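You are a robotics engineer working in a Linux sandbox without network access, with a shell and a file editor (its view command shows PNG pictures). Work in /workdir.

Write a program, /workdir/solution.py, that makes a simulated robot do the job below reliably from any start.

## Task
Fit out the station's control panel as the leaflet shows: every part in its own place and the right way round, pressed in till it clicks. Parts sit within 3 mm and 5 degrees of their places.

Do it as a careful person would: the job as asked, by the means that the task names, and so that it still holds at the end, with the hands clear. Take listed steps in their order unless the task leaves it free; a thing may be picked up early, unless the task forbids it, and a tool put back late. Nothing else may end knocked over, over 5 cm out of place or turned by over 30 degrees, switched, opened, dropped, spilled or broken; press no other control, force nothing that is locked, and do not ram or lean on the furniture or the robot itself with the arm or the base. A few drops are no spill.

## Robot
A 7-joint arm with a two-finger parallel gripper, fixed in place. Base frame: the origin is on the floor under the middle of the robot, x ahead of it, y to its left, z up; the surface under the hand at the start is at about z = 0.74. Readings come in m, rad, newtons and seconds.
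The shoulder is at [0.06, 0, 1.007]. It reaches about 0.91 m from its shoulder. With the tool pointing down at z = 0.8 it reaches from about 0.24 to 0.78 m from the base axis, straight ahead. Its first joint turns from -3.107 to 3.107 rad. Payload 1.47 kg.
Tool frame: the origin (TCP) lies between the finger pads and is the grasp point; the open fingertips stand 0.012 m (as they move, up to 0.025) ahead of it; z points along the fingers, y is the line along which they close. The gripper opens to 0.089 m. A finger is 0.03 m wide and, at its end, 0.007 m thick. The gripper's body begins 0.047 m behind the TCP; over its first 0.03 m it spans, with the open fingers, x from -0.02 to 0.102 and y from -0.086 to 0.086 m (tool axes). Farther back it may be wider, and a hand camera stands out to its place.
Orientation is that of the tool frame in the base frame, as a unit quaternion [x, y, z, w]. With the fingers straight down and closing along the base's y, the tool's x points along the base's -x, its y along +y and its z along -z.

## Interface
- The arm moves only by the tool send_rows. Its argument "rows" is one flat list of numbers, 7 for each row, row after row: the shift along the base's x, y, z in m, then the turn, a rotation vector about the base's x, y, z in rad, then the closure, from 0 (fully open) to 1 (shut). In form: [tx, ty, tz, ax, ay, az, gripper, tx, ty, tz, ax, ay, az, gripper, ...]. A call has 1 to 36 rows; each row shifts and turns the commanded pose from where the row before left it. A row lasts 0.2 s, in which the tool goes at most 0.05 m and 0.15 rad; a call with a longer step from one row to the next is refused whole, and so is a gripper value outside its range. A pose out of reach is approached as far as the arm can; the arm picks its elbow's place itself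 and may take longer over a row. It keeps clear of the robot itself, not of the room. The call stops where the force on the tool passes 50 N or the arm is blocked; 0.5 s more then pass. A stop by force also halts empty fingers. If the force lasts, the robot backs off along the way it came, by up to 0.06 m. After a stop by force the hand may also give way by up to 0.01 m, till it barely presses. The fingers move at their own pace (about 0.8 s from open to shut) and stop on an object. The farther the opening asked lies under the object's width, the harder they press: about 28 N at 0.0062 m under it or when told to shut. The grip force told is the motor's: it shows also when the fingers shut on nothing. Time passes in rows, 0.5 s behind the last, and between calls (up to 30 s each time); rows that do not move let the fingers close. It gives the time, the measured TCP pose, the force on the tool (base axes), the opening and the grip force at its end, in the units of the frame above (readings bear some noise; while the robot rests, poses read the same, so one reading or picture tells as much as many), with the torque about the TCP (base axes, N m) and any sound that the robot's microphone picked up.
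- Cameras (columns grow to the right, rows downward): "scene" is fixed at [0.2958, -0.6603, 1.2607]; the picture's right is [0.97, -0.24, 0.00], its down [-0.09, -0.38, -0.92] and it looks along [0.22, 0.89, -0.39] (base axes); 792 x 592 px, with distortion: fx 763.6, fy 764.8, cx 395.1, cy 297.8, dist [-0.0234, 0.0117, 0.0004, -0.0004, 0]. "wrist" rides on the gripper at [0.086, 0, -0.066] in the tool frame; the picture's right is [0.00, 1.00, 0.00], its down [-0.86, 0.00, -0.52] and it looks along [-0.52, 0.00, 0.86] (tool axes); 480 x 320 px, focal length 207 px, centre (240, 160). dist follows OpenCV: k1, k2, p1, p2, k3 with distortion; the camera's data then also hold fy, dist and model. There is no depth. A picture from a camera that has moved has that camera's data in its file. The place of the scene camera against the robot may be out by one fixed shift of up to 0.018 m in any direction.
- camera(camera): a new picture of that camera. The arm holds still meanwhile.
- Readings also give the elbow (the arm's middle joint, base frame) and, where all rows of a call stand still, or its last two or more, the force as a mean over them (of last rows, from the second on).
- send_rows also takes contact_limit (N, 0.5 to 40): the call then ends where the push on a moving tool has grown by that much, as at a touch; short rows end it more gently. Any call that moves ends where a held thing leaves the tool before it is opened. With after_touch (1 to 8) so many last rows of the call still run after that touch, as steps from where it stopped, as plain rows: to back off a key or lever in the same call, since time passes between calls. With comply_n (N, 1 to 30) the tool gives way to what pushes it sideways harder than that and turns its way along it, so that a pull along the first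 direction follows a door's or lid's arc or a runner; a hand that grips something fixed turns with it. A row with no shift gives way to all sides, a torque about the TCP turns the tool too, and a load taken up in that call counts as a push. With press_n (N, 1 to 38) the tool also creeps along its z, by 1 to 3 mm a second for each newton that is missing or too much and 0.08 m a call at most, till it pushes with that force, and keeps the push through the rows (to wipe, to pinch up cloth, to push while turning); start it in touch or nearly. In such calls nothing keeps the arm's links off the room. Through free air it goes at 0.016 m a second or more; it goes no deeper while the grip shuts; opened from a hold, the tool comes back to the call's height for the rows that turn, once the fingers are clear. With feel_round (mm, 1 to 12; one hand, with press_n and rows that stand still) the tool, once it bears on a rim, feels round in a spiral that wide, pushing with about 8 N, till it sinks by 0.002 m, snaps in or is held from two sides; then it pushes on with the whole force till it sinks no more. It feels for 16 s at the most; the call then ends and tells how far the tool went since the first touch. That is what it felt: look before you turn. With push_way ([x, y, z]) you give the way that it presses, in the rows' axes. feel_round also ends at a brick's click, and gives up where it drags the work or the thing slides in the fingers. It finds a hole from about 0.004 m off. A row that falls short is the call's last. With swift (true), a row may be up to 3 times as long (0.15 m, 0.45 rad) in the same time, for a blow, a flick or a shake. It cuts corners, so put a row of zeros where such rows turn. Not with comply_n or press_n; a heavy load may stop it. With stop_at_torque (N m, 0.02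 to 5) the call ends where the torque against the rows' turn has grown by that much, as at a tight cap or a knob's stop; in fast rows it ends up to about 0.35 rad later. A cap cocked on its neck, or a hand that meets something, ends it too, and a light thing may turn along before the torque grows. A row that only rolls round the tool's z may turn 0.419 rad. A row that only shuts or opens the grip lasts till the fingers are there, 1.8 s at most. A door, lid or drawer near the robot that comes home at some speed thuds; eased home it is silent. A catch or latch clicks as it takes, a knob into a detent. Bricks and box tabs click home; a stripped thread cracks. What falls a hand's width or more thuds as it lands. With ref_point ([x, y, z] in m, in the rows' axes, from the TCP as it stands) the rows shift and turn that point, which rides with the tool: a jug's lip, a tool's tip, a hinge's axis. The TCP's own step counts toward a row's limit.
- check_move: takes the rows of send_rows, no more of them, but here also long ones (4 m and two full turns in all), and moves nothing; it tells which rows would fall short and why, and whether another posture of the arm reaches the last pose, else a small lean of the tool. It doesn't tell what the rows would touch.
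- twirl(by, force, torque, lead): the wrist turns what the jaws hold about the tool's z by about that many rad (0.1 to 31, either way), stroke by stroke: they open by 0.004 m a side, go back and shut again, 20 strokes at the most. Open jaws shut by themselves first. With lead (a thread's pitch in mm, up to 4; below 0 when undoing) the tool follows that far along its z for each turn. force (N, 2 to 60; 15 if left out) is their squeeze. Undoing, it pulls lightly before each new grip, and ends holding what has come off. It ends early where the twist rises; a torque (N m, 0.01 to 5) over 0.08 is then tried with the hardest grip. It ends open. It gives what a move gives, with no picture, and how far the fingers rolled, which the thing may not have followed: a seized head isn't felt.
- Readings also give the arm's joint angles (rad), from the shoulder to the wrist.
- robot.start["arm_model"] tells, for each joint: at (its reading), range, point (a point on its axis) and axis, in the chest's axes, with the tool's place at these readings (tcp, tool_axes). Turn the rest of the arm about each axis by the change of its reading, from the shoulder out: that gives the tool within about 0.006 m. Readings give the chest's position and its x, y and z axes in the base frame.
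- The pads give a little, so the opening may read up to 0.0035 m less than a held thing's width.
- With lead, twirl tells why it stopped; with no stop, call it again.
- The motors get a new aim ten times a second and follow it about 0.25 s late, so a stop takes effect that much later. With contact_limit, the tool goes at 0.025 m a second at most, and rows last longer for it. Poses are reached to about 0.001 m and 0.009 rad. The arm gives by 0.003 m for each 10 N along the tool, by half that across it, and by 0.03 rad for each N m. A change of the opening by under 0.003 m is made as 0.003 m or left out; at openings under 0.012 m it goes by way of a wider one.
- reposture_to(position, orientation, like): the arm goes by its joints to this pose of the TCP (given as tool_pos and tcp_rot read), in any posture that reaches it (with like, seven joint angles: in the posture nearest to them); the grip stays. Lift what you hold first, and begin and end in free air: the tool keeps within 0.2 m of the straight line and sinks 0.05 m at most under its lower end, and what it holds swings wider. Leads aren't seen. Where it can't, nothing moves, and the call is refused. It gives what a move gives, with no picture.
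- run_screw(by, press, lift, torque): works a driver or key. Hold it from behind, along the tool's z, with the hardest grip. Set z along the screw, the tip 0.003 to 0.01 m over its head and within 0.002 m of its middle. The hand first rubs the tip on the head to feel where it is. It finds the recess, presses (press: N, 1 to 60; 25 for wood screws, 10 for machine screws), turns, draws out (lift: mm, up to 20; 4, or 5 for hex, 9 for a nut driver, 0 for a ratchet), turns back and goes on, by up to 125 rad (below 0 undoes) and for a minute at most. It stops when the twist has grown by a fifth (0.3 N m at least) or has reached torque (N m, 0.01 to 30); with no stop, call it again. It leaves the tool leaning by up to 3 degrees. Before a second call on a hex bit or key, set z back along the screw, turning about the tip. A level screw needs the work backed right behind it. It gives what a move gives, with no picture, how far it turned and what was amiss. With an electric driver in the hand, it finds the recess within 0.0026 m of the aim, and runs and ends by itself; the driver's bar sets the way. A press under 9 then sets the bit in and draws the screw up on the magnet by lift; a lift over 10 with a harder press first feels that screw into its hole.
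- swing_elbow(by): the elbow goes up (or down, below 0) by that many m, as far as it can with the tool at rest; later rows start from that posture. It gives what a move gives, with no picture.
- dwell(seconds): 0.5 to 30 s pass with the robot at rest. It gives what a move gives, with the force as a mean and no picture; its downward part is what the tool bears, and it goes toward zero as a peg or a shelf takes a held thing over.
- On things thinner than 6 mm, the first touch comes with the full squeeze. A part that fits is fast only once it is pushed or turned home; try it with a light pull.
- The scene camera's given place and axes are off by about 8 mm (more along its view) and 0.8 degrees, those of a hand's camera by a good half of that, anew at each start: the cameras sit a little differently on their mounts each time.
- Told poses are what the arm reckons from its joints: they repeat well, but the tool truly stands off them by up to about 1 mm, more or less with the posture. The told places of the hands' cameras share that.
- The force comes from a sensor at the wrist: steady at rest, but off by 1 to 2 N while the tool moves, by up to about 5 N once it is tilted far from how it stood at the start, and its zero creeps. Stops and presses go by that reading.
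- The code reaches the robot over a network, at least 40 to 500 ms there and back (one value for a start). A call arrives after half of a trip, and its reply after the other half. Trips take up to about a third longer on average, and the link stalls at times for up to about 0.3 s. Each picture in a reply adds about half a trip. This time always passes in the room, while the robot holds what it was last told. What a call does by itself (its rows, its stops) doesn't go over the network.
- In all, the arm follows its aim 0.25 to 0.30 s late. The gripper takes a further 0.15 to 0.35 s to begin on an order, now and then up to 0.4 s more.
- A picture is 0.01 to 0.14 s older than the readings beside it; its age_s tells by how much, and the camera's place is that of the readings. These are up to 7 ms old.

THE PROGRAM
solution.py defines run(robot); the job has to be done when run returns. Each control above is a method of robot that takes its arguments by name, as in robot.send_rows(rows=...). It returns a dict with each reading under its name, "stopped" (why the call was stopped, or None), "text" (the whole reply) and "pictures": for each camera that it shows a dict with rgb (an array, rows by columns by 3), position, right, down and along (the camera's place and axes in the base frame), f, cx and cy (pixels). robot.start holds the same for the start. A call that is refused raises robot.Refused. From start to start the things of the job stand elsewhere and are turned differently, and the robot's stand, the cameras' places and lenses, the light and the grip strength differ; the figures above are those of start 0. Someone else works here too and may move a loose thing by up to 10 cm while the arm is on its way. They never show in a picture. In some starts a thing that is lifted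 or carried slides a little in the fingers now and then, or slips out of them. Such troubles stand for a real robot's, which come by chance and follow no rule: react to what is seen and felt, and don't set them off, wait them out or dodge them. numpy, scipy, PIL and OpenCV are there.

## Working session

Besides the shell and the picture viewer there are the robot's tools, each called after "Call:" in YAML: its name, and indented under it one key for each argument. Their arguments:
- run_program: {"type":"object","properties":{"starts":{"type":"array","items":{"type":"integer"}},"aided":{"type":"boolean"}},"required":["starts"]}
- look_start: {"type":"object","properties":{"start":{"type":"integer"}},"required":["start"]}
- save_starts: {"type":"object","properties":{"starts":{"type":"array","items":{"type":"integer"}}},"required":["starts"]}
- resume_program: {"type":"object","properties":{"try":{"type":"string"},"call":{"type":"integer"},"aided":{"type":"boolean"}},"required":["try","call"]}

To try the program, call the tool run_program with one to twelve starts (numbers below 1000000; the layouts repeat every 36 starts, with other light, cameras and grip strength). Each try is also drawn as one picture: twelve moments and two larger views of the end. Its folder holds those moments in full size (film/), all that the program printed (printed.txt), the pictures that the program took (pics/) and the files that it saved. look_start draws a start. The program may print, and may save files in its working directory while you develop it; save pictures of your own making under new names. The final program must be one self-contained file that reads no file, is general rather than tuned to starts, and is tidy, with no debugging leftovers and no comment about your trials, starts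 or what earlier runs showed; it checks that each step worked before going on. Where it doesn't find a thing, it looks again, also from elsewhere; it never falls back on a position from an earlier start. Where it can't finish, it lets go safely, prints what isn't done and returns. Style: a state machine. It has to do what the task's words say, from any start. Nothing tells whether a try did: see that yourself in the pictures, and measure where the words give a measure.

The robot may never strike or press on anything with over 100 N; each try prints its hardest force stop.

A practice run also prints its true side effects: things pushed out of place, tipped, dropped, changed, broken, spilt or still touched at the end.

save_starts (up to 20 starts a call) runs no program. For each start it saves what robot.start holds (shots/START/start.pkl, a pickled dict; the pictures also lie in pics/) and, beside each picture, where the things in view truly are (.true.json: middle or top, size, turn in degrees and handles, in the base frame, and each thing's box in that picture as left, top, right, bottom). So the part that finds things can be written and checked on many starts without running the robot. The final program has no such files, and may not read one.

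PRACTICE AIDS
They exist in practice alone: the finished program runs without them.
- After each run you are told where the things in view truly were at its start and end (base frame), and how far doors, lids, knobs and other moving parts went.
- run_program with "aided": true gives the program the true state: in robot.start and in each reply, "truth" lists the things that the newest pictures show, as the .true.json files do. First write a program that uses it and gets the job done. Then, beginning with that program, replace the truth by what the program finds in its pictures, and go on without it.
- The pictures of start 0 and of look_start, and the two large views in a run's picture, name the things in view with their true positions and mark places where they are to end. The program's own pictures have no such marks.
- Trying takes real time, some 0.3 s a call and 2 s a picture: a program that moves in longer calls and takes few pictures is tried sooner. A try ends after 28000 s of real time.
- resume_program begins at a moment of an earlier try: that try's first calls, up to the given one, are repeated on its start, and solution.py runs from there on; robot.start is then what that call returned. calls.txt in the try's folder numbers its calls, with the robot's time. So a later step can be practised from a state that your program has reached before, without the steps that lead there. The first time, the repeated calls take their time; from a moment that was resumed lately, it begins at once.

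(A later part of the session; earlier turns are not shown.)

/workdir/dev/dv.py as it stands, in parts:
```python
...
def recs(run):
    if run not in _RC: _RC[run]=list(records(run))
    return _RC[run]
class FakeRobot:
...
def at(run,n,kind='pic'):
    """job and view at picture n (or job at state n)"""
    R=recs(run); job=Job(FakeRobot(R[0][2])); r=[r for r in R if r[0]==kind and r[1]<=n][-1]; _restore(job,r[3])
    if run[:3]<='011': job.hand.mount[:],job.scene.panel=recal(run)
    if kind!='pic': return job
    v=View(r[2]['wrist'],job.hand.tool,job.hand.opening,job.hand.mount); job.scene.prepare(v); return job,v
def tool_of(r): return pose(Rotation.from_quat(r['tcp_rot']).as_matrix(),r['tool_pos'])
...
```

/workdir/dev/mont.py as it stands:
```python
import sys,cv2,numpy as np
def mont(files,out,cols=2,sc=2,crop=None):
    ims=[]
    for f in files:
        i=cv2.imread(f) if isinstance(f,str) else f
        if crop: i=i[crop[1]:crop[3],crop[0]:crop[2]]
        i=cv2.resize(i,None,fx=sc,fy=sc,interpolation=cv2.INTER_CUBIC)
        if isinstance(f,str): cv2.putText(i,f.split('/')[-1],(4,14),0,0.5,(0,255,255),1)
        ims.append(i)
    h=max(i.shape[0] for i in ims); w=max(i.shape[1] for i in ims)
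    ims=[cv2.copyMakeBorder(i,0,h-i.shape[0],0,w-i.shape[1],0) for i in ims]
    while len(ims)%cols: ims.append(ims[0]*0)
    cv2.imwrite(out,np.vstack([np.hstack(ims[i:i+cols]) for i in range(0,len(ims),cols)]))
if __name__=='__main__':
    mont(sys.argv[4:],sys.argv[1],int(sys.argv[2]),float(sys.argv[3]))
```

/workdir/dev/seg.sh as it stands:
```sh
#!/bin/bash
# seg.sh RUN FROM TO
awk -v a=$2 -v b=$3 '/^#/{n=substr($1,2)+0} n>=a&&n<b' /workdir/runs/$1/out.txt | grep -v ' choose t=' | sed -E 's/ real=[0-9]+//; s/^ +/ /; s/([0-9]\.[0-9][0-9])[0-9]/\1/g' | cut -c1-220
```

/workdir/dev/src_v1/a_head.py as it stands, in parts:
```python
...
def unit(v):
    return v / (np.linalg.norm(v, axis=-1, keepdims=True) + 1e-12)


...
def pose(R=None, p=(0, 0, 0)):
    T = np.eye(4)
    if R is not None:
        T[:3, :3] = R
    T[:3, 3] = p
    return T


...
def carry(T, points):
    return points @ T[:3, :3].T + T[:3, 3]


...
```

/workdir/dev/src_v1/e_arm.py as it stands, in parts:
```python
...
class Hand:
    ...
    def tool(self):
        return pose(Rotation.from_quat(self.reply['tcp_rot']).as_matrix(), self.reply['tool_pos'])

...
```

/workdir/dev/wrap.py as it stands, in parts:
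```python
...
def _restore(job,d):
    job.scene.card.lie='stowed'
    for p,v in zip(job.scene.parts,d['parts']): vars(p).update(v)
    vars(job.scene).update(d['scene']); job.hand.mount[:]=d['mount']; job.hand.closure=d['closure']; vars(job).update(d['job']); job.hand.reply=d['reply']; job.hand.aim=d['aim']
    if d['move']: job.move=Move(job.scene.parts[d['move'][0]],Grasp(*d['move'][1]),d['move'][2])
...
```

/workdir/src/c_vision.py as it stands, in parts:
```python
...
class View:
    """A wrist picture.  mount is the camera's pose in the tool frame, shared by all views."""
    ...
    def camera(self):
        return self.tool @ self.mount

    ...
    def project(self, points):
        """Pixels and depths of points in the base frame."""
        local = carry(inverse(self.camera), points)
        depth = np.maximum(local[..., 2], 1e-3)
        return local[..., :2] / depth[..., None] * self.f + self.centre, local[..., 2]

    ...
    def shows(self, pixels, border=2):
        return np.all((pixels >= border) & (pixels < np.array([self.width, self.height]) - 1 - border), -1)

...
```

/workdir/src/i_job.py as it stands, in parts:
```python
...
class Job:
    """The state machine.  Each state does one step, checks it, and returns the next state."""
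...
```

```bash
cd /workdir && cat src/h_plan.py
```

```text
# ---------------------------------------------------------------- planning

HOVER, LIFT, LEAST_ROOM = 0.055, 0.025, 0.2 * MM
WELL_INSIDE, ELBOW_ROOM = 0.2, 0.1
GAPS = ((0.007, 0.6), (0.0035, 0))
LEANS = (0, -10, 10, -20, 20, -35, 35, -50, 50)
SIDES = (UP, EX, -EX, EY, -EY, -UP)
Grasp = namedtuple('Grasp', 'tool width opening hold dip', defaults=[0.0])
Move = namedtuple('Move', 'part grasp place')


def grasps(shape, closing, approaches, leeway=9):
    """Grasps in a part's frame that close along one of its axes, up to about leeway (mm) off its middle.

    hold tells how well the pads cover the part.
    """
    lo, hi = shape.lo[0], shape.hi[0]
    centre, width = np.where(closing, shape.middle, (lo + hi) / 2), np.abs(closing) @ shape.size
    face = (lo + hi) / 2 + (hi - lo) * ((np.indices((9, 9, 9)).reshape(3, -1).T + 0.5) / 9 - 0.5)
    face_area = np.prod((hi - lo)[closing == 0])
    tips = MM * np.array([(side, 0, depth) for side in range(-leeway, leeway + 1, 3)
                          for depth in np.arange(-leeway - 1.5, 11, 1.5)])
    out = []
    for approach, across in itertools.product(approaches, (closing, -closing)):
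        R = np.array([np.cross(across, approach), across, approach]).T
        x, _, z = ((face - centre) @ R - tips[:, None]).transpose(2, 0, 1)
        covered = np.sqrt(face_area * np.mean((np.abs(x) < 0.014) & (z < 0) & (z > -0.036), 1))
        inside = tips[:, 2] - ((shape.corners - centre) @ approach).min()
        for tip, size in zip(tips[inside < 0.04], covered[inside < 0.04]):
            if size > 0.008:
                tool = pose(R, centre + R @ tip - approach * fingertip_reach(width))
                hold = 2 * min(size / 0.024, 1) - abs(tip[0]) / 0.03
                out += [Grasp(tool, width, width + 2 * gap, hold + bonus) for gap, bonus in GAPS]
    return out


def pinches(shape, up, closing, approaches):
    """Grasps of a card by its edges: from just over it, the fingertips dip till they touch what it lies on."""
    width, face, out = np.abs(closing) @ shape.size, EY * np.sign(up[1]), []
    for approach, across in itertools.product(approaches, (closing, -closing)):
        R = np.array([np.cross(across, approach), across, approach]).T
        tilt = R[:, 0] @ face
        to_corner = -0.0155 * np.sign(tilt) * R[:, 0] * (abs(tilt) > 0.1)
        corner = shape.middle + 0.6 * to_corner * (1, 0, 1) + face * (shape.size[1] / 2 + MM)
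        tool = pose(R, corner - to_corner - approach * fingertip_reach(width))
        out += [Grasp(tool, width, width + 2 * gap, bonus - abs(tilt), shape.size[1] + 2 * MM) for gap, bonus in GAPS]
    return out


def leaning_grasps(shape, up, closing, toward, degrees, leeway=9):
    """Grasps that come from the part's upper side, leaning by so many degrees toward another side."""
    approaches = [-up * np.cos(a) - toward * np.sin(a) for a in np.radians(degrees)]
    if shape.size[1] < 0.005 and abs(up[1]) > 0.7:
        return pinches(shape, up, closing, approaches)
    return grasps(shape, closing, approaches, leeway)


def turning_grasps(shape, up, goal):
    """Grasps with which a part's side goal can be brought to the top."""
    return leaning_grasps(shape, up, np.cross(up, goal), goal, (30, 35, 45, 55, 60))


def shifting_grasps(shape, up, leeway):
    """Grasps from above of a part that has this direction of its own pointing upward."""
    out = []
    for closing in np.eye(3)[np.abs(up) < 0.72]:
        top = unit(up - closing * (up @ closing))
        out += leaning_grasps(shape, top, closing, np.cross(top, closing), LEANS, leeway)
    return out


def withdrawn(tools, by):
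    """Tool poses raised by so much in the plane of their finger pads."""
    closing = tools[..., :3, 1]
    return shifted(tools, by * unit(UP - closing * closing[..., 2:]))


def above_bench(candidates, T):
    """The grasps that keep the hand off the bench with the part at this pose."""
    tools = T @ np.array([grasp.tool for grasp in candidates])
    kinds, keep = np.array([grasp.opening for grasp in candidates]), np.zeros(len(candidates), bool)
    for opening in np.unique(kinds):
        same = kinds == opening
        boxes = placed(hand_solids(opening, candidates[np.argmax(same)].width), tools[same])
        keep[same] = lowest(boxes) > BENCH_Z + 2 * MM
    return list(itertools.compress(candidates, keep))


class Planner:
    """Chooses grasps, and places on the bench."""

    def __init__(self, arm, scene):
        self.arm, self.scene = arm, scene

    def comfort(self, candidates, tools, obstacles, least_room):
        """How good it is to come down to each tool pose with its grasp: -inf without reach or room."""
        postures, reached = self.arm.solve(tools)
        reached &= self.arm.solve(withdrawn(tools, HOVER))[1]
        kinds, room = np.array([grasp.opening for grasp in candidates]), np.full(len(tools), -1.0)
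        for opening in np.unique(kinds[reached]):
            same = reached & (kinds == opening)
            boxes = with_arm(self.arm, postures[same], hand_solids(opening, candidates[np.argmax(same)].width))
            room[same] = np.minimum(clearance(boxes, obstacles), lowest(boxes[:, :len(body_boxes())]) - BENCH_Z)
        return np.where(room > least_room, 2 * np.minimum(room / 0.01, 1) - strain(postures), -np.inf)

    def ranked(self, part, candidates, poses, least_room):
        """The grasps that work with the part at each of the poses, the best first."""
        obstacles = self.scene.obstacles(part)
        for T in poses:
            candidates = candidates and above_bench(candidates, T)
        if not candidates:
            return []
        tools = np.array([grasp.tool for grasp in candidates])
        merit = np.array([grasp.hold for grasp in candidates])
        for T in poses:
            merit += self.comfort(candidates, T @ tools, obstacles, least_room) / len(poses)
        return [candidates[i] for i in np.argsort(-merit) if np.isfinite(merit[i])]

    def works(self, part, grasp, T, least_room=LEAST_ROOM):
        """Whether there is reach and room for a grasp with the part at this pose."""
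        return bool(self.ranked(part, [grasp], [shifted(T, UP * MM)], least_room))

    def plugging_grasps(self, part):
        """Grasps from above, rather with the camera on the side where the panel is still empty."""
        return [grasp._replace(hold=grasp.hold + grasp.tool[0, 0]) for grasp in grasps(part.shape, EY, [-UP])]

    def next_grasps(self, part, up):
        """A few grasps, one of which has to work for a part to get on from resting with this side up."""
        if up @ UP > 0:
            return self.ranked(part, self.plugging_grasps(part), [self.scene.seat_of(part)], MM)[:1]
        goal = EY if up @ UP < 0 else UP
        found = turning_grasps(part.shape, up, goal)
        for side in up, goal:
            found = above_bench(found, resting(part.shape, side, 0, (0, 0)))
        kinds = {tuple(grasp.tool[:3, :3].ravel()): grasp for grasp in sorted(found, key=lambda grasp: grasp.hold)}
        return list(kinds.values())

    def free_spots(self, part, near):
        """Spots with room round them, well inside the bench, in easy reach and not far from a point."""
        scene = self.scene
        points = scene.grid[::4, ::4].reshape(-1, 3)
        points = points[scene.margin_on_bench(points) > 0.045]
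        for spot in scene.shunned[-4:]:
            points = points[np.linalg.norm((points - spot)[:, :2], axis=1) > ELBOW_ROOM]
        radius = np.linalg.norm(points - scene.shoulder, axis=1)
        boxes = scene.obstacles(part)
        local = np.einsum('bij,nbj->nbi', boxes[:, :3], points[:, None] + UP * 0.01 - boxes[:, 3])
        free = np.linalg.norm(np.maximum(np.abs(local) - boxes[:, 4], 0), axis=2).min(1)
        merit = np.minimum(free, 0.09) - 0.12 * np.linalg.norm(points - near, axis=1)
        merit += 0.3 * np.minimum(scene.margin_on_bench(points), WELL_INSIDE)
        merit[free < np.linalg.norm(part.shape.size) / 2] = -np.inf
        order = np.argsort(-merit)[:np.isfinite(merit).sum()]
        rings = [order[(radius[order] > low) & (radius[order] <= low + 0.09)][:9] for low in (0.33, 0.42, 0.51, 0.6)]
        return list(points[np.concatenate(rings)])

    def place_for(self, part, grasp, up, near, least_room, drop=0.0):
        """Where to set a part down, held so and with this side up, so that it can be taken on from there."""
        spots = self.free_spots(part, near)
        if not spots:
            return None
        obstacles = self.scene.obstacles(part)
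        poses = np.array([resting(part.shape, up, yaw, at) for at in spots for yaw in np.radians(np.arange(0, 360, 15))])
        merit = self.comfort([grasp] * len(poses), shifted(poses, UP * drop) @ grasp.tool, obstacles, least_room)
        poses, merit = poses[np.isfinite(merit)], merit[np.isfinite(merit)]
        if not len(poses):
            return None
        onward = [self.comfort([other] * len(poses), poses @ other.tool, obstacles, least_room)
                  for other in self.next_grasps(part, up)]
        merit += np.max(onward or 0, 0) - 2 * np.linalg.norm(poses[:, :3, 3] - near, axis=1)
        merit += 12 * np.minimum(self.scene.margin_on_bench(poses[:, :3, 3]), WELL_INSIDE)
        return shifted(poses[np.argmax(merit)], UP * drop) if np.isfinite(merit.max()) else None

    def any_place(self, part, grasp, near):
        """Where to set a part down however it is held: upright if possible, and from as low as possible."""
        for drop in 0, 0.002, 0.005, 0.01, 0.02:
            for up in SIDES:
                if above_bench([grasp], shifted(resting(part.shape, up, 0, (0, 0)), UP * drop)):
                    place = self.place_for(part, grasp, up, near, 2 * MM, drop)
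                    if place is not None:
                        return place
        return None

    def setting_down(self, part, candidates, up, least_room):
        candidates = above_bench(candidates, resting(part.shape, up, 0, (0, 0)))
        tried = set()
        for grasp in self.ranked(part, candidates, [part.pose], least_room):
            kind = tuple(grasp.tool[:3, :3].ravel())
            if kind not in tried:
                tried.add(kind)
                place = self.place_for(part, grasp, up, part.middle, 0.006)
                if place is not None:
                    return Move(part, grasp, place)
        return None

    def progress(self, part, least_room):
        """A move that plugs the part in (its place is None) or brings it a quarter turn nearer to upright."""
        up = upper_side(part.pose)
        if up @ UP > 0:
            found = self.ranked(part, self.plugging_grasps(part), [part.pose, self.scene.seat_of(part)], least_room)
            return Move(part, found[0], None) if found else None
        for goal in (EY, -EY, EX, -EX) if up @ UP < 0 else (UP,):
            move = self.setting_down(part, turning_grasps(part.shape, up, goal), goal, least_room)
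            if move:
                return move
        return None

    def shifting(self, part, least_room):
        """A move that takes a part to a free spot as it lies; a perched one may end with any side up."""
        up = part.pose[2, :3] if part.lie == 'perched' else upper_side(part.pose)
        candidates = shifting_grasps(part.shape, up, 9 if least_room > 2 * MM else 21)
        for goal in sorted(SIDES, key=lambda side: -side @ up)[:5 if part.lie == 'perched' else 1]:
            move = self.setting_down(part, candidates, goal, least_room)
            if move:
                return move
        return None

    def own_move(self, part, least_room):
        ways = {'flat': (self.progress, self.shifting), 'perched': (self.shifting,), 'stowed': (self.progress,)}
        return next(filter(None, (way(part, least_room) for way in ways[part.lie])), None)

    def clearing(self, part):
        """A move that takes a close neighbour away from a part."""
        others = [other for other in self.scene.loose if other is not part and other.pose is not None
                  and other.lie != 'stowed' and np.linalg.norm(other.middle - part.middle) < 0.9 * ELBOW_ROOM]
        others.sort(key=lambda other: np.linalg.norm(other.middle - part.middle))
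        self.scene.shunned.append(part.middle)
        return next(filter(None, (self.shifting(other, 2 * MM) for other in others)), None)

    def next_move(self, part):
        """The next move for a part's sake, with as much room round the hand as can be had; at worst it brushes by."""
        return (self.own_move(part, 3 * MM) or self.own_move(part, 1.2 * MM) or self.clearing(part)
                or self.own_move(part, LEAST_ROOM) or self.own_move(part, -1.2 * MM))
```

```bash
cd /workdir && cat src/i_job.py
```

```text
# ---------------------------------------------------------------- the job

# Where to look, in the panel's frame: x, y, and for close looks the hand's turn and leans.
SURVEY = ((-0.4, -0.1), (-0.3, 0.08), (-0.17, -0.13), (0, 0.06), (0.17, -0.13), (0.3, 0.08), (0.43, -0.1))
FARTHER = ((0.5, 0.15), (0.2, 0.2), (-0.2, 0.2), (-0.5, 0.15), (0, -0.16))
CLOSE_LOOKS = ((0.06, -0.02, -1.6, (0, 0.2)), (-0.05, -0.02, -1.6, (0.45, 0.2, 0)), (0, -0.02, 0, (0, 0.2)),
               (0.05, -0.02, 1.6, (0.45, 0.2, 0)), (-0.06, -0.02, 1.6, (0, 0.2)))
MOST_SETBACKS, MOST_TROUBLES = 9, 60
ALL_SIDES = (EX, EY, UP, -UP)
ON_PANEL = (0.002, 0.002, 0.0002, 0.0005, 0.0005, 0.003)
TRIAL_SHIFTS = (0, -1.1 * MM, 1.1 * MM)


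class Job:
    """The state machine.  Each state does one step, checks it, and returns the next state."""

    def __init__(self, robot):
        self.hand, self.arm = Hand(robot), Arm(robot.start)
        self.scene = Scene(self.arm.shoulder)
        self.planner = Planner(self.arm, self.scene)
        self.bearings = [0.3, -0.3, 0.9, 0.0, -0.9, 0.6]
        self.views, self.troubles = [], 0
        self.move = self.held = self.seat = self.trouble_spot = None

    def run(self, state):
        while state:
            mark(self, state)
            try:
                state = state()
            except (Fault, self.hand.robot.Refused) as trouble:
                note('FAULT', repr(trouble))
                state = self.recover

    # ---- moving and looking

    def travel(self, goal):
        hand, fixed = self.hand, self.scene.obstacles()
        boxes, legs = hand_solids(hand.opening, FULL_OPENING * (1 - hand.closure)), None
        hand.lift_elbow()
        if self.held is not None:
            boxes = np.vstack([boxes, placed(self.move.part.solid, self.held)])
            legs = low_route(self.arm, hand.aim, goal, boxes, fixed)
            note('NO LOW ROUTE') if legs is None else None
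        legs = legs or high_route(self.arm, hand.aim, goal, boxes, fixed)
        if legs is None:
            raise Fault('no clear way')
        stopped = hand.follow(legs)
        distance, angle = gap_between(hand.tool, goal)
        note('travel', len(legs), (distance, angle), hand.posture.round(2))
        if stopped or distance > 0.008 or angle > 0.06:
            raise Fault(stopped or 'fell short')

    def rise(self, by):
        if self.hand.straight(shifted(self.hand.aim, UP * by), 0.03):
            raise Fault(self.hand.reply['stopped'])

    def look(self):
        return self.scene.prepare(self.hand.picture())

    def look_at(self, target, distance, swing=0.0, leans=(0.5, 0.35, 0.2, 0, -0.2)):
        """A list with one view of the target, or with none if the arm can't get to one."""
        tools = [viewing(target, distance, heading(target - self.arm.shoulder) + swing, lean) for lean in leans]
        postures, reached = self.arm.solve(tools)
        reached &= clearance(with_arm(self.arm, postures, hand_solids(FULL_OPENING)), self.scene.obstacles()) > 0.015
        if not reached.any():
            return []
        self.hand.set_opening(FULL_OPENING)
        self.travel(tools[np.argmax(reached)])
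        return [self.look()]

    def on_panel(self, x, y):
        return carry(self.scene.panel, np.array([x, y, 0.0]))

    def check_grip(self, view):
        """Allow for a slide of the part in the fingers, and tell whether there was one."""
        held = find_slide(view, self.move.part.shape, self.held)
        if held is not None:
            self.held = held
            self.move = self.move._replace(grasp=self.move.grasp._replace(tool=inverse(held)))
        return held is not None

    def let_go(self):
        """Open the fingers and rise clear of the part."""
        part, hand = self.move.part, self.hand
        part.pose, part.lie, self.held = hand.tool @ self.held, 'flat', None
        hand.set_opening(self.move.grasp.opening)
        hand.rest()
        self.rise(HOVER)

    # ---- states

    def find_panel(self):
        if not self.bearings:
            return self.finish
        hand, scene, bearing = self.hand, self.scene, self.bearings.pop(0)
        hand.mount[:], scene.leaflet = NOMINAL_MOUNT, None
        self.rise(max(BENCH_Z + 0.36 - hand.tool[2, 3], MM))
        goal = viewing(scene.shoulder + 0.5 * turn(UP * bearing) @ EX, 0.46, bearing, 0.35)
        posture = self.arm.solve([goal])[0][0]
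        if not hand.reposture(goal, posture):
            for between in np.linspace(hand.posture, posture, 4)[1:]:
                T = self.arm.forward(between[None])[0][0]
                hand.reposture(shifted(T, UP * max(goal[2, 3] - T[2, 3], 0)), between)
        self.views = [hand.picture()]
        T, score = match_panel(self.views[0], scene.panel_shape)
        note('panel', T[:3, 3], score)
        if score < 0.48:
            return self.find_panel
        scene.panel = T
        return self.survey

    def survey(self):
        scene = self.scene
        for x, y in SURVEY:
            self.views += self.look_at(self.on_panel(x, y), 0.28)
        scene.panel, share = fit_mount(self.views, scene.panel_shape, scene.panel, self.hand.mount, (8, 6, 5, 4, 3, 3))
        note('survey', share)
        return self.find_leaflet if share > 0.4 else self.find_panel

    def find_leaflet(self):
        """Find the leaflet, to keep clear of it; failing that, the whole bench behind the panel is avoided."""
        scene = self.scene
        scene.leaflet = match_leaflet([scene.prepare(view) for view in self.views], scene.panel)
        for x in 0, -0.25, 0.25:
            if scene.leaflet is None:
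                self.views += self.look_at(self.on_panel(x, 0.25), 0.4, 0.0, (0.9, 0.7, 0.5))
                scene.leaflet = match_leaflet(self.views, scene.panel)
        return self.calibrate

    def calibrate(self):
        """Measure the panel and the camera's mount together, from close by and from several sides."""
        scene, wide = self.scene, list(self.views)
        for x, y, swing, leans in CLOSE_LOOKS:
            self.views += self.look_at(self.on_panel(x, y), 0.21, swing, leans)
        scene.panel, share = fit_mount(self.views[1:], scene.panel_shape, scene.panel, self.hand.mount,
                                       (6, 4, 3, 2, 2, 1.5))
        note('calibrate', share, scene.panel[:3, 3])
        if share < 0.55:
            return self.find_panel
        scene.map_bench([scene.prepare(view) for view in wide])
        return self.find_parts

    def find_parts(self):
        """Find the loose parts in the pictures so far, and look farther afield while any is missing."""
        scene = self.scene
        views, self.views = [scene.prepare(view) for view in self.views], []
        scene.locate(views, (EX,))
        for x, y in FARTHER:
            if scene.lost:
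                views += self.look_at(self.on_panel(x, y), 0.28)
                scene.locate(views, (EX,))
        return self.choose

    def choose(self):
        scene = self.scene
        for part in scene.loose:
            if part.setbacks > MOST_SETBACKS or (part.host and part.host.given_up):
                part.give_up()
        if not scene.loose:
            return self.finish
        part = scene.loose[0]
        if part.pose is None or any(other.last_seen is not None for other in scene.lost):
            return self.search
        self.move = self.planner.next_move(part)
        part.setbacks += 0.3 if self.move else 2
        if self.move is None:
            self.trouble_spot = part.middle
            return self.search
        return self.inspect

    def hover(self):
        part, grasp, _ = self.move
        note('move', part.name, part.lie, upper_side(part.pose), 'plug' if self.move.place is None else upper_side(self.move.place), grasp.hold)
        self.hand.set_opening(grasp.opening)
        self.travel(withdrawn(part.pose @ grasp.tool, HOVER))

    def inspect(self):
        scene, (part, grasp, _), believed = self.scene, self.move, self.move.part.pose
        cramped = not self.planner.works(part, grasp, believed, MM)
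        self.hover()
        views = [self.look()]
        scene.review(views, part)
        if not scene.refit(views, part) or any(other.last_seen is not None for other in scene.lost):
            return self.choose
        distance, angle = gap_between(believed, part.pose)
        if distance > 0.005 or angle > 0.15 or not (cramped or self.planner.works(part, grasp, part.pose)):
            return self.choose
        return self.take

    def take(self):
        (part, grasp, _), hand = self.move, self.hand
        goal = part.pose @ grasp.tool
        hand.follow([([withdrawn(goal, 0.045), goal], 0.005)], contact_limit=6)
        note('down', 1000 * (hand.tool[:3, 3] - goal[:3, 3]), gap_between(hand.tool, goal)[1])
        if gap_between(hand.tool, goal)[0] > 3 * MM:
            raise Fault('a finger met something')
        if grasp.dip:
            hand.straight(withdrawn(goal, -grasp.dip), 0.6 * MM, contact_limit=2.5)
            note('dip', 1000 * (hand.tool[:3, 3] - goal[:3, 3]), hand.reply['stopped'], hand.reply['wrist_force'])
        hand.set_opening(grasp.width - 8 * MM)
        hand.rest()
        note('width', hand.opening, grasp.width, hand.reply['grasp_force'])
        if not self.is_holding():
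            hand.set_opening(max(grasp.opening, hand.opening + 6 * MM))
            hand.rest()
            raise Fault('the fingers did not close on the part')
        self.held = self.centred(inverse(hand.tool) @ part.pose)
        part.pose = part.last_seen = part.former_pose = None
        self.rise(LIFT)
        return self.align if self.move.place is None else self.set_down

    def centred(self, held):
        """How a part sits once the fingers have pushed it to their middle and square to them."""
        shape = self.move.part.shape
        face = held[:3, np.argmax(np.abs(held[1, :3]))]
        held = spun(shape, held, np.cross(face, EY) * np.sign(face[1]))
        return shifted(held, -EY * carry(held, shape.middle)[1])

    def is_holding(self):
        width = self.move.grasp.width
        return max(width - 5 * MM, MM) < self.hand.opening < width + 3.5 * MM

    def set_down(self):
        (part, _, place), hand = self.move, self.hand
        self.travel(shifted(place @ inverse(self.held), UP * LIFT))
        if self.check_grip(self.look()) and not self.planner.works(part, self.move.grasp, place):
            return self.put_away
        goal = place @ inverse(self.held)
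        above = shifted(goal, UP * max(hand.aim[2, 3] - goal[2, 3] - 0.005, 3 * MM))
        if not hand.follow([([above, shifted(goal, UP * 3 * MM)], 0.005)], contact_limit=6):
            hand.straight(shifted(goal, -UP * 2 * MM), MM, contact_limit=3)
        note('placed', 1000 * (hand.tool[:3, 3] - goal[:3, 3]), bool(hand.reply['stopped']), hand.reply['wrist_force'])
        if hand.tool[2, 3] - goal[2, 3] > 6 * MM or not self.is_holding():
            raise Fault('the part did not reach the bench')
        self.let_go()
        part.pose = shifted(place, -UP * (lowest(placed(part.solid, place)) - BENCH_Z))
        return self.choose

    def put_away(self):
        """Find a new place on the bench for the held part, to take it afresh from there."""
        part, grasp, _ = self.move
        part.setbacks += 0.5
        place = self.planner.any_place(part, grasp, self.hand.tool[:3, 3])
        if place is None or part.setbacks > 2 * MOST_SETBACKS:
            return self.finish
        self.move = Move(part, grasp, place)
        return self.set_down

    def align(self):
        """Bring the held part just over its seat, measuring both in the same picture."""
        part, hand, scene = self.move.part, self.hand, self.scene
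        self.seat, assembly = scene.seat_of(part), scene.assembly(part)
        self.travel(shifted(self.seat, UP * (scene.height_round(part) + 0.012)) @ inverse(self.held))
        for _ in range(4):
            view = self.look()
            self.check_grip(view)
            if abs(self.held[2, 2]) < np.cos(0.1) or not self.planner.works(part, self.move.grasp, scene.seat_of(part)):
                self.rise(0.02)
                return self.put_away
            panel, share = fit_edges([view], assembly, scene.panel, ON_PANEL, (3, 2, 1.5),
                                     [(part.shape, view.tool @ self.held)])
            if share > 0.4:
                self.seat = blend(scene.seat_of(part), scene.seat_of(part, panel), 0.6)
            off = inverse(self.seat) @ hand.tool @ self.held
            note('seat', 1000 * (self.seat[:3, 3] - scene.seat_of(part)[:3, 3]), share, 'off', 1000 * off[:3, 3], np.degrees(turn_of(off[:3, :3])))
            if off[2, 3] < part.depth + 6 * MM and np.linalg.norm(off[:2, 3]) < 1.5 * MM:
                break
            goal = shifted(self.seat, UP * (part.depth + 3.5 * MM)) @ inverse(self.held)
            above = shifted(goal, UP * max(hand.aim[2, 3] - goal[2, 3] - 0.005, 0))
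            if hand.follow([([above, goal], 0.005)], contact_limit=6):
                raise Fault('the part met something over its seat')
        return self.plug

    def plug(self):
        """Lower the part into its socket and press ever harder till it clicks, unless it stands on the rim."""
        part, hand = self.move.part, self.hand
        goal = self.seat @ pose(None, EX * TRIAL_SHIFTS[part.misses % 3]) @ inverse(self.held)
        hand.clicked, heights = False, [np.inf]
        hand.follow([([shifted(goal, UP * (part.depth + 1.5 * MM)), shifted(goal, -UP * MM)], 0.002)], contact_limit=4)
        note('touch', 1000 * (inverse(self.seat) @ hand.tool @ self.held)[:3, 3], hand.clicked)
        for force in 10, 18, 27, 36:
            if hand.clicked or not self.is_holding():
                break
            hand.rest(5, press_n=force, comply_n=4)
            note('press', force, 1000 * (inverse(self.seat) @ hand.tool @ self.held)[:3, 3], np.degrees(turn_of((inverse(self.seat) @ hand.tool @ self.held)[:3, :3])), hand.reply['wrist_force'], hand.clicked)
            heights.append(hand.tool[2, 3] - goal[2, 3])
            if heights[-1] > max(heights[-2] - 0.5 * MM, 2.5 * MM):
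                break
        if not self.is_holding():
            raise Fault('the part has left the fingers')
        for force in force / 2, 4:
            hand.rest(3, press_n=force, comply_n=3)
        note('eased', 1000 * (inverse(self.seat) @ hand.tool @ self.held)[:3, 3], np.degrees(turn_of((inverse(self.seat) @ hand.tool @ self.held)[:3, :3])), hand.reply['wrist_force'])
        return self.release if hand.clicked else self.try_pull

    def try_pull(self):
        """No click was heard: a part that resists a light pull at its full depth is fast all the same."""
        part, hand = self.move.part, self.hand
        deep = (hand.tool @ self.held)[2, 3] - self.seat[2, 3] < 1.5 * MM
        resists = hand.straight(shifted(hand.aim, UP * (part.depth + 0.006)), 0.002, contact_limit=9)
        note('pull', deep, resists)
        if resists and deep and self.is_holding():
            return self.release
        part.setbacks, part.misses = part.setbacks + 0.7, part.misses + 1
        self.rise(self.scene.height_round(part))
        again = part.misses % 2 or part is self.scene.card
        return self.align if again and part.setbacks < MOST_SETBACKS else self.put_away

    def release(self):
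        part, scene = self.move.part, self.scene
        self.let_go()
        view = self.look()
        scene.expect([view], part)
        match = judge([view], part.shape, self.seat)[0]
        note('verify', match)
        if match < 0:
            part.lose()
        else:
            part.pose, part.fitted = scene.seat_of(part), True
        return self.choose

    def search(self):
        """Look round where something went wrong, then over the whole bench while parts are missing."""
        scene = self.scene
        wanted = [part for part in scene.lost if part.last_seen is not None or part is scene.loose[0]]
        spots = [part.last_seen for part in wanted if part.last_seen is not None] + [self.trouble_spot]
        spot = next((spot for spot in spots if spot is not None), scene.panel[:3, 3]) * (1, 1, 0) + UP * BENCH_Z
        views = self.look_at(spot, 0.32) + [view for swing in (1.3, -1.3)
                                            for view in self.look_at(spot, 0.32, swing, (0, 0.2, -0.2, 0.4))]
        scene.review(views)
        for part in scene.loose:
            if part.pose is not None and np.linalg.norm(part.middle - spot) < 0.12 and showing(views, part.middle, 3):
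                scene.refit(showing(views, part.middle, 3), part)
        scene.locate(views, ALL_SIDES, spot)
        for target in sorted((self.on_panel(x, y) for x, y in SURVEY + FARTHER), key=lambda p: np.linalg.norm(p - spot)):
            if not any(part.last_seen is not None or part in wanted for part in scene.lost):
                break
            new = self.look_at(target, 0.28)
            scene.review(new)
            views += new
            scene.locate(views, ALL_SIDES, target)
        for part in scene.lost:
            part.setbacks += 3 * (part in wanted or part.last_seen is not None)
            part.last_seen = None
        self.trouble_spot = None
        fallen = scene.card in wanted and scene.card.pose is not None and scene.card.lie != 'stowed'
        return self.read_card if fallen else self.choose

    def read_card(self):
        """Look at a fallen card's faces, to tell its top end by the print."""
        card = self.scene.card
        facing = heading(card.pose[:3, 1]) - heading(card.middle - self.arm.shoulder)
        views = [view for swing in (facing, facing + np.pi)
                 for view in self.look_at(card.middle, 0.2, swing, (-0.35, -0.15, 0.1))]
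        if views:
            self.scene.refit(views, card)
        return self.choose

    def recover(self):
        """After a fault: see whether the part is still held, and back off upward."""
        hand = self.hand
        self.troubles += 1
        if self.troubles > MOST_TROUBLES:
            return self.finish
        hand.rest(2)
        self.trouble_spot = hand.tool[:3, 3]
        if self.move:
            self.move.part.setbacks += 0.7
        if self.held is not None and not self.is_holding():
            self.move.part.last_seen, self.held = self.trouble_spot, None
        elif self.held is not None and self.move.place is not None:
            self.scene.shunned.append(self.move.place[:3, 3])
        hand.straight(shifted(hand.aim, UP * np.clip(BENCH_Z + 0.2 - hand.aim[2, 3], MM, 0.08)), 0.02)
        if self.held is not None:
            return self.align if self.move.place is None and self.move.part.setbacks < 3 else self.put_away
        return self.find_panel if self.scene.bench is None else self.search

    def finish(self):
        """Lower whatever is still held till it touches and let go of it, then take the hand clear."""
        hand = self.hand
        undone = [part.name for part in self.scene.parts if not part.fitted]
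        print('Not fitted: ' + ', '.join(undone) if undone else 'The panel is fitted out.')
        if self.held is not None:
            height = lowest(placed(self.move.part.solid, hand.tool @ self.held)) - BENCH_Z
            hand.straight(shifted(hand.aim, -UP * (height + MM)), 0.004, contact_limit=4)
            hand.set_opening(self.move.grasp.opening)
            hand.rest()
        hand.straight(shifted(hand.aim, UP * np.clip(BENCH_Z + 0.25 - hand.aim[2, 3], MM, 0.15)), 0.03)
        return None


def run(robot):
    job = Job(robot)
    job.run(job.find_panel)
```

```bash
cd /workdir && cat dev/pic.py dev/raw.py | head -80; ls runs | tail -15; ls runs/024_start78 | head -20; sh dev/seg.sh 024_start78 378 402 | cut -c1-200
```

```text
from dv import *
# pic.py [-c CROP] run:call ...
A=sys.argv[1:]; crop=None; sc=2; cols=2
if A[0]=='-c': crop=int(A[1]); sc=3; cols=3; A=A[2:]
ims=[]
for a in A:
    run,n=a.split(':'); job,v=at(run,int(n)); p=job.move.part
    T=v.tool@job.held if job.held is not None else p.pose
    im=draw(v,[] if T is None else [(p.shape,T)],sc,crop); cv2.putText(im,a,(4,16),0,0.6,(0,255,255),1); ims.append(im)
mont(ims,'v/a.png',cols,1 if crop else 0.7)
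from dv import *
ims=[]
for a in sys.argv[1:]:
    run,n=a.split(':'); r=[r for r in recs(run) if r[0]=='pic' and r[1]<=int(n)][-1]
    im=np.ascontiguousarray((255*(r[2]['wrist']['rgb']/255)**0.8).astype(np.uint8)[...,::-1]); cv2.putText(im,f'{run}:{r[1]}',(4,14),0,0.45,(0,255,255),1); ims.append(im)
mont(ims,'v/a.png',3,1)
022_start67
022_start68
023_start68
024_start68
024_start69
024_start70
024_start71
024_start72
024_start73
024_start74
024_start75
024_start76
024_start77
024_start78
024_start79
calls.txt
film
film.png
log.pkl
out.txt
pics
printed.txt
solution.py
#380 inspect t=862
 move memory card stowed [0 0 1] plug 2.93
 travel 1 [0.00 0.00] [0.73 0.01 -0.2 2.41 0.01 0.72 1.31]
 refit memory card stowed [0.00 0.03] [0 0 1] 2.88 0.57
#382 take t=865
 down [0.09 -0.35 0.68] 0.0008
 width 0.009 0.00 24.60
#385 align t=872
 travel 2 [0.18 0.01] [0.77 0.19 -0.13 2.22 0.03 0.74 1.42]
 FAULT Fault('stopped in row 4: the held thing left the tool; the commanded pose is now the measured one')
#386 recover t=874
#388 search t=877
 travel 1 [0.00 0.00] [0.86 -0.58 -0.24 2.77 -0.28 0.45 0.2]
 travel 1 [0 0.00] [1.19 0.04 -0.48 2 0.02 1.11 -1.24]
 travel 1 [0 0.00] [1.06 0.04 -0.5 1.99 0.02 1.11 1.22]
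 refit relay 1 flat [0 0.00] [1 0 0] 2.60 0.90
 holder [0.42 0.21 0.74] 0.57 [1.02 0.00] [0.26 0]
 flat? memory card [0.40 0.22 0.74] [0 1 0] 1.87 0.82
 ink [189.16 390.16]
#394 read_card t=890
 travel 1 [0 0.00] [0.87 0.35 -0.35 1.92 0.07 1.24 -0.2]
 ways [0.78 0.78 0.78 0.78]
 refit memory card flat [0.00 0.01] [0 1 0] 2.83 0.78
 ink [43.96 123.31]
#401 inspect t=900
 move relay 1 flat [1 0 0] [1 0 0] 2.26
 travel 1 [0 0.00] [0.9 0.16 -0.38 2.28 0.37 1 0.56]
 refit relay 1 flat [0.00 0.00] [1 0 0] 2.58 0.88
```

View /workdir/start0/pics/000_scene.png

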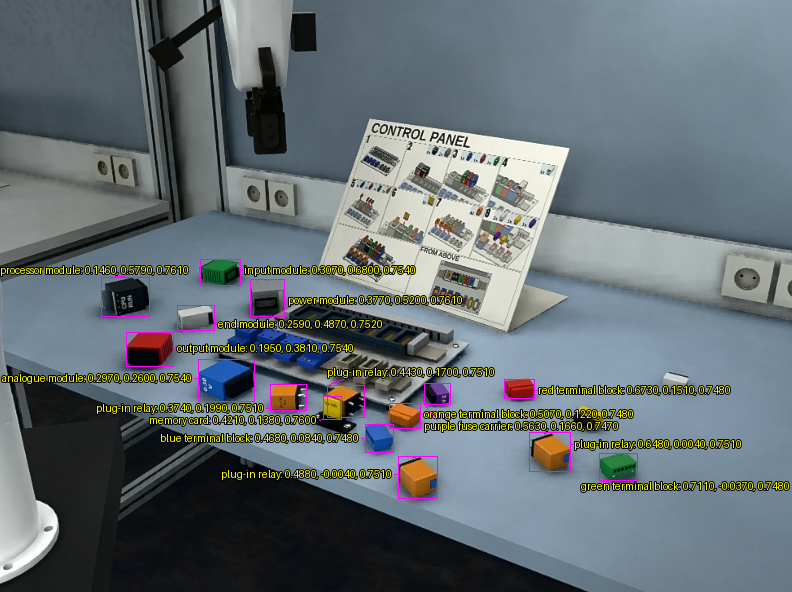

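```bash
cd /workdir && sh dev/seg.sh 024_start78 401 470 | cut -c1-160 | grep -v travel | head -70; ls runs/024_start78/pics | wc -l; cat dev/dv.py
```

```text
#401 inspect t=900
 move relay 1 flat [1 0 0] [1 0 0] 2.26
 refit relay 1 flat [0.00 0.00] [1 0 0] 2.58 0.88
#403 take t=906
 down [-0.02 -0.23 -0.12] 0.0014
 width 0.022 0.02 27.50
#406 set_down t=913
 grip 0.45 [-0.15 -0.16 -0.01] 0.67 [0.73 0.31 0.17] 
 placed [-0.06 0.35 -0.13] True [0 -0.1 0.3]
#412 inspect t=927
 move relay 3 flat [1 0 0] [1 0 0] 2.42
 ways [0.74 0.22 0.2 0.75]
 refit relay 3 flat [0.00 0.01] [1 0 0] 2.50 0.74
#414 take t=932
 down [0.01 0.01 0.06] 0.00012
 width 0.042 0.04 22.30
#417 set_down t=939
 grip 0.71 [-0.00 0.28 0.28] 0.0648 [0.79 0.64 0.35] 
 placed [0.18 -0.05 -0.34] True [0.4 0.1 0.2]
#423 inspect t=951
 move memory card flat [0 1 0] [0 1 0] 0.26
 ways [0.59 0.59 0.59 0.59]
 ways [0.31 0.31 0.31 0.31]
 ways [0.3 0.3 0.3 0.3]
 ways [0.67 0.67 0.67 0.67]
 ways [0.23 0.23 0.23 0.23]
 refit memory card flat [0.03 1.37] [0 1 0] 2.51 0.69
 ink [129.15 1.40]
#425 inspect t=955
 move memory card flat [0 1 0] [0 1 0] 0.26
 ways [0.62 0.62 0.62 0.62]
 refit memory card flat [0.00 0.09] [0 1 0] 3.00 0.75
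 ink [2.31 67.35]
#427 inspect t=960
 move memory card flat [0 1 0] [0 1 0] 0.26
 ways [0.75 0.75 0.75 0.75]
 refit memory card flat [0 0.00] [0 1 0] 3.00 0.75
 ink [69.13 3.19]
#429 take t=962
 down [-0.14 0.35 -0.16] 0.0084
 dip [-0.14 0.05 -4.86] stopped in row 12: the force on the tool changed by as much as was asked; the commanded pose now lies on the row's line, as far along as
 width 0.02 0.02 27.20
#433 set_down t=973
 grip 0.48 [-0.01 -0.12 0.34] -0.78 [0.52 0.47 0.15 0.42 0.42 0.36 0.34 0.41 0.3] 
 placed [0.30 -0.06 0.09] True [0.1 -0.1 0.3]
#439 inspect t=987
 move memory card flat [0 1 0] [0 0 1] -0.22
 ways [0.98 0.98 0.98 0.98]
 refit memory card flat [0.00 0.00] [0 1 0] 2.92 0.98
 ink [58.71 3.22]
#441 take t=994
 down [-0.25 -0.47 0.17] 0.00821
 dip [-0.45 0.23 -4.93] None [-0.1 0.2 -0.2]
 width 0.02 0.02 27.50
#445 set_down t=1004
 NO LOW ROUTE
 grip 0.63 [0.16 0 0.34] -1.98 [0.92 0.44 0.42] 
 placed [0.06 -0.39 0.13] True [0.6 -0.1 0.4]
#451 inspect t=1018
 move memory card flat [0 0 1] plug 3.14
 ways [0.98 0.98 0.98 0.98]
 refit memory card flat [0.00 0.00] [0 0 1] 2.80 0.98
 ink [0 0]
#453 take t=1022
 down [-0.46 0.31 0.33] 0.0006
 width 0.009 0.00 25.10
#456 align t=1029
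 grip 0.20 [0.01 -0.03 0.17] 0.14 [0.99 0.98 0.81] 
 seat [0.02 0.30 -0.07] 0.80 off [0.22 -0.25 21.9] [0.04 0.01 0.06]
 grip 0.22 [0.00 -0.01 0.21] 0.12 [0.99 0.93 0.85] 
312
import sys,pickle,json,time,glob,os
sys.path.insert(0,'/workdir/dev')
from mont import mont
def note(*a): print(*[np.round(x,3).tolist() if isinstance(x,(float,np.ndarray,np.floating,tuple)) else x for x in a])
for _f in sorted(glob.glob('/workdir/src/*.py')): exec(compile(open(_f).read(),_f,'exec'))
np.set_printoptions(suppress=True,precision=4,linewidth=170)
def mkview(r,mount,cam='wrist'):
    st=r.get('state',r); p=r['pictures'][cam]
    if cam=='scene':
        p=dict(p); K=np.array([[p['f'],0,p['cx']],[0,p['fy'],p['cy']],[0,0,1]]); K2=K.copy(); K2[1,1]=p['f']
        p['rgb']=cv2.undistort(p['rgb'],K,np.array(p['dist']),None,K2)
    return View(p,pose(Rotation.from_quat(st['tcp_rot']).as_matrix(),st['tool_pos']),st['gripper_width'],mount)
def draw(v,items,sc=3,crop=None,found=False,gamma=0.75,blockers=()):
    im=cv2.resize((255*(np.clip(v.raw,0,255)/255)**gamma).astype(np.uint8)[...,::-1],None,fx=sc,fy=sc,interpolation=cv2.INTER_CUBIC); im=np.ascontiguousarray(im); P=[]
    for sh,T in items:
        o=Outline(v,sh,T,blockers)
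        if not len(o.points): continue
        px=v.project(carry(T,o.points))[0]; P.append(px)
        o.search(T,2); e=o.errors(T)[0]
        for q,ee,tr in zip(px,e,o.trust):
            cv2.circle(im,tuple(int(round(a)) for a in (q+.5)*sc-.5),1 if sc>2 else 0,(0,255,0) if abs(ee)<0.7 and tr>0.1 else (255,0,255),-1)
    if crop and P:
        c=(np.vstack(P).min(0)+np.vstack(P).max(0))/2*sc; im=cv2.getRectSubPix(im,(crop,crop),(float(round(c[0]))+.5,float(round(c[1]))+.5))
    return im
def fit_dims(groups,shape,iters=(3,2,2,1.5,1.5),free_mount=None,on_bench=True):
    """groups: list of [views,T]; frees all box faces; returns lo,hi offsets"""
    B=len(shape.lo); N=6*B+6*len(groups)+6
    tot=np.zeros(6*B)
    for reach in iters:
        H=np.zeros((N,N)); g=np.zeros(N)
        for gi,(views,T) in enumerate(groups):
            for v in views:
                o=Outline(v,shape,T,(),on_bench)
                if len(o.points)<5: continue
                o.search(T,reach); e,w_,gr=o.errors(T); w=o.trust*robust(e,1.2*reach)
                J=np.zeros((len(e),N)); gl=gr@T[:3,:3]; side=shape.edge_side[o.index]; ow=shape.edge_owner[o.index]
                for k in range(3):
                    m=np.flatnonzero(side[:,k]!=0); J[m,ow[m]*6+k+3*(side[m,k]>0)]=gl[m,k]
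                J[:,6*B+6*gi:6*B+6*gi+6]=np.c_[gr,np.cross(w_-T[:3,3],gr)]
                if free_mount is not None:
                    lo=carry(inverse(v.camera),w_); lg=gr@v.camera[:3,:3]; J[:,-6:]=np.c_[-lg,-np.cross(lo,lg)]
                H+=J.T@(J*w[:,None]); g+=J.T@(w*e)
        info=np.diag(H)[:6*B].copy()
        pr=np.r_[np.full(6*B,1/0.002**2),np.full(N-6*B,1/0.05**2)]
        if free_mount is not None:
            for gi in range(len(groups)): pr[6*B+6*gi+2:6*B+6*gi+5]=1e14
        g[:6*B]+=pr[:6*B]*tot
        s=-np.linalg.solve(H+np.diag(pr),g); tot+=s[:6*B]; d=s[:6*B].reshape(B,2,3)
        thin=(shape.hi-shape.lo)<0.2*MM; d[:,0][thin]=d[:,1][thin]
        shape.lo+=d[:,0]; shape.hi+=d[:,1]
        sd=shape.edge_side; shape.edge_point+=np.where(sd<0,d[shape.edge_owner,0],0)+np.where(sd>0,d[shape.edge_owner,1],0)
        for gi,gp in enumerate(groups): gp[1]=nudged(gp[1],s[6*B+6*gi:6*B+6*gi+6],gp[1][:3,3])
        if free_mount is not None: free_mount[:]=free_mount@pose(turn(s[-3:]),s[-6:-3])
    sg=(1/np.sqrt(info+1)).reshape(B,2,3)
    for b in range(B):
        print(b,COLOUR_NAMES[shape.colour[b]],' | '.join(' '.join(f'{a[b,k]*1000:7.2f}'+('?' if sg[b,j,k]>0.0004 else ' ') for j,a in enumerate((shape.lo,shape.hi))) for k in range(3)))
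from build import records
_W=open('/workdir/dev/wrap.py').read(); exec(_W[_W.index('def _restore'):_W.index('def mark')])
def mark(*a): pass
_RC={}
def recs(run):
    if run not in _RC: _RC[run]=list(records(run))
    return _RC[run]
class FakeRobot:
    class Refused(Exception): pass
    def __init__(s,st): s.start=st
def at(run,n,kind='pic'):
    """job and view at picture n (or job at state n)"""
    R=recs(run); job=Job(FakeRobot(R[0][2])); r=[r for r in R if r[0]==kind and r[1]<=n][-1]; _restore(job,r[3])
    if run[:3]<='011': job.hand.mount[:],job.scene.panel=recal(run)
    if kind!='pic': return job
    v=View(r[2]['wrist'],job.hand.tool,job.hand.opening,job.hand.mount); job.scene.prepare(v); return job,v
def tool_of(r): return pose(Rotation.from_quat(r['tcp_rot']).as_matrix(),r['tool_pos'])
_CAL={}
def recal(run):
    if run not in _CAL:
        R=recs(run); s=[r for r in R if r[0]=='state' and r[2]=='choose'][0][3]; m=NOMINAL_MOUNT@s['mount']
        V=[View(r[2]['wrist'],tool_of(r[3]['reply']),0.0888,m) for r in R if r[0]=='pic' and 3<r[1]<28]
        _CAL[run]=m,fit_mount(V,panel_shape(),s['scene']['panel'],m,(3,2,2,1.5,1.5))[0]
    return _CAL[run]
```

```bash
cd /workdir && cat > dev/t50.py <<'E'
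from dv import *
# raw crops round the card
ims=[]
for a in sys.argv[1:]:
    run,n=a.split(':'); job,v=at(run,int(n)); c=job.scene.card
    T=v.tool@job.held if job.held is not None and job.move.part is c else c.pose
    px=v.project(carry(T,c.shape.middle))[0]
    im=cv2.getRectSubPix(np.ascontiguousarray(v.raw[...,::-1]).astype(np.uint8),(90,90),tuple(map(float,px)))
    im=cv2.resize(im,None,fx=4,fy=4,interpolation=cv2.INTER_CUBIC); cv2.putText(im,a,(4,16),0,0.6,(0,255,255),1); ims.append(im)
mont(ims,'v/a.png',4,1)
E
rm -f v/a.png; python dev/t50.py 024_start78:381 024_start78:397 024_start78:400 024_start78:426 024_start78:428 024_start78:440 024_start78:452 024_start78:458; grep -n "pic" runs/024_start78/calls.txt | head -3
```

```text
Traceback (most recent call last):
  File "/workdir/dev/t50.py", line 7, in <module>
    px=v.project(carry(T,c.shape.middle))[0]
                 ~~~~~^^^^^^^^^^^^^^^^^^
  File "/workdir/src/a_head.py", line 48, in carry
    return points @ T[:3, :3].T + T[:3, 3]
                    ~^^^^^^^^
TypeError: 'NoneType' object is not subscriptable
```

View /workdir/v/a.png

```text
The path /workdir/v/a.png does not exist. Please provide a valid path.
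```

```bash
cd /workdir && sed -i 's/    px=v.project/    if T is None: print("no pose",a); continue\n    px=v.project/' dev/t50.py; rm -f v/a.png; python dev/t50.py 024_start78:382 024_start78:398 024_start78:401 024_start78:427 024_start78:429 024_start78:441 024_start78:453 024_start78:459
```

```text
no pose 024_start78:398
```

View /workdir/v/a.png

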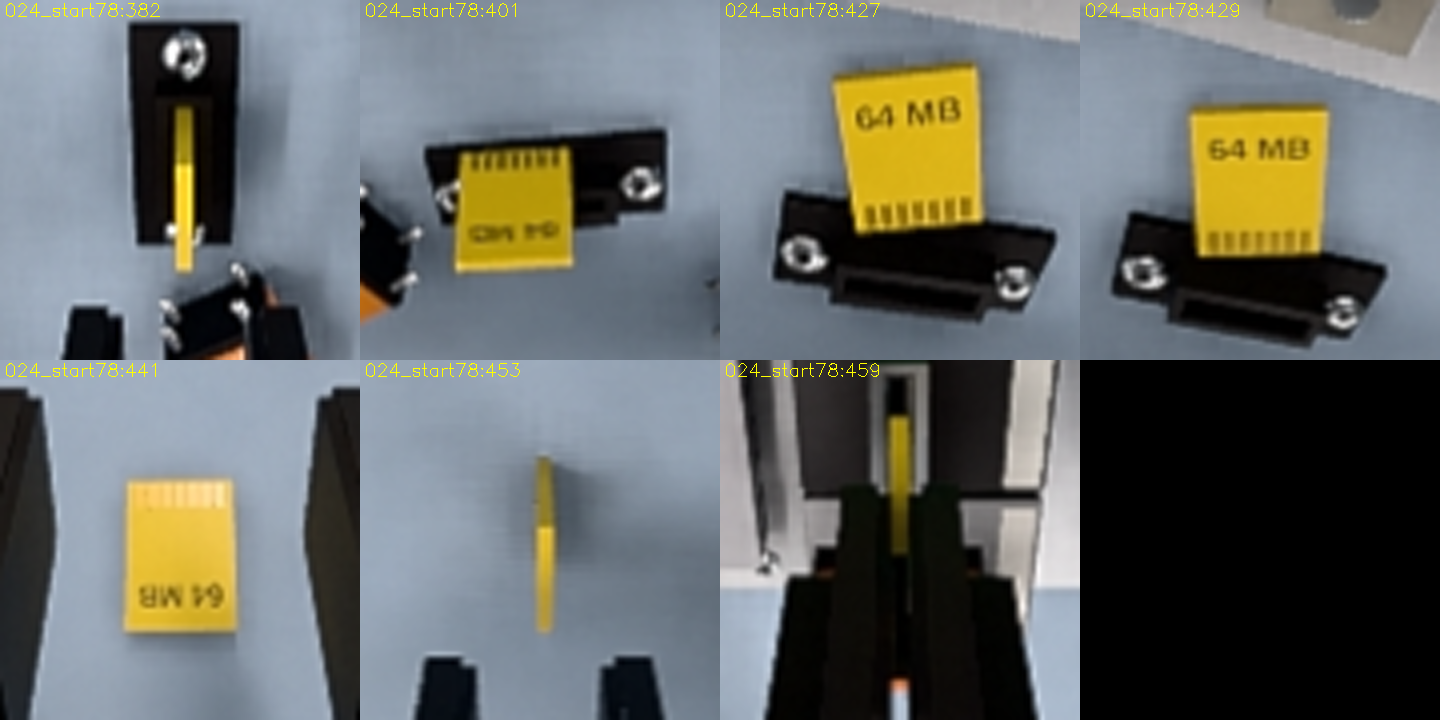

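```bash
cd /workdir && cat > dev/t51.py <<'E'
from dv import *
ims=[]
for run in sys.argv[1:]:
    R=recs(run); job=Job(FakeRobot(R[0][2])); s=[r for r in R if r[0]=='state' and r[2]=='choose'][0]; _restore(job,s[3])
    T=job.scene.card.pose.copy(); sh=job.scene.card.shape; mount=job.hand.mount.copy()
    best={1:(0,None),-1:(0,None)}
    for r in R:
        if r[0]!='pic' or r[1]>370: continue
        v=View(r[2]['wrist'],tool_of(r[3]['reply']),0.0888,mount); m=carry(T,sh.middle); px,d=v.project(m)
        if d<0.03 or not v.shows(px,25): continue
        e=v.camera[:3,3]-m; c=unit(e)@T[:3,1]; q=abs(c)/np.linalg.norm(e)**2
        if q>best[np.sign(c)][0]: best[np.sign(c)]=(q,(v,px,r[1]))
    for k,(q,b) in best.items():
        if b is None: continue
        v,px,n=b
        im=cv2.getRectSubPix(np.ascontiguousarray(v.raw[...,::-1]).astype(np.uint8),(70,70),tuple(map(float,px)))
        im=cv2.resize(im,None,fx=5,fy=5,interpolation=cv2.INTER_CUBIC); cv2.putText(im,f'{run}:{n} face {k}',(4,16),0,0.55,(0,255,255),1); ims.append(im)
mont(ims,'v/a.png',4,1)
E
rm -f v/a.png; python dev/t51.py 024_start68 024_start69 024_start70 024_start71 024_start72 024_start73
```

```text
Traceback (most recent call last):
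  File "/workdir/dev/t51.py", line 4, in <module>
    R=recs(run); job=Job(FakeRobot(R[0][2])); s=[r for r in R if r[0]=='state' and r[2]=='choose'][0]; _restore(job,s[3])
                                                                                                       ^^^^^^^^
NameError: name '_restore' is not defined
```

View /workdir/v/a.png

```text
The path /workdir/v/a.png does not exist. Please provide a valid path.
```

```bash
cd /workdir && sed -i '1a from dv import _restore' dev/t51.py; rm -f v/a.png; python dev/t51.py 024_start68 024_start69 024_start70 024_start71 024_start72 024_start73
```

```text
(no output)
```

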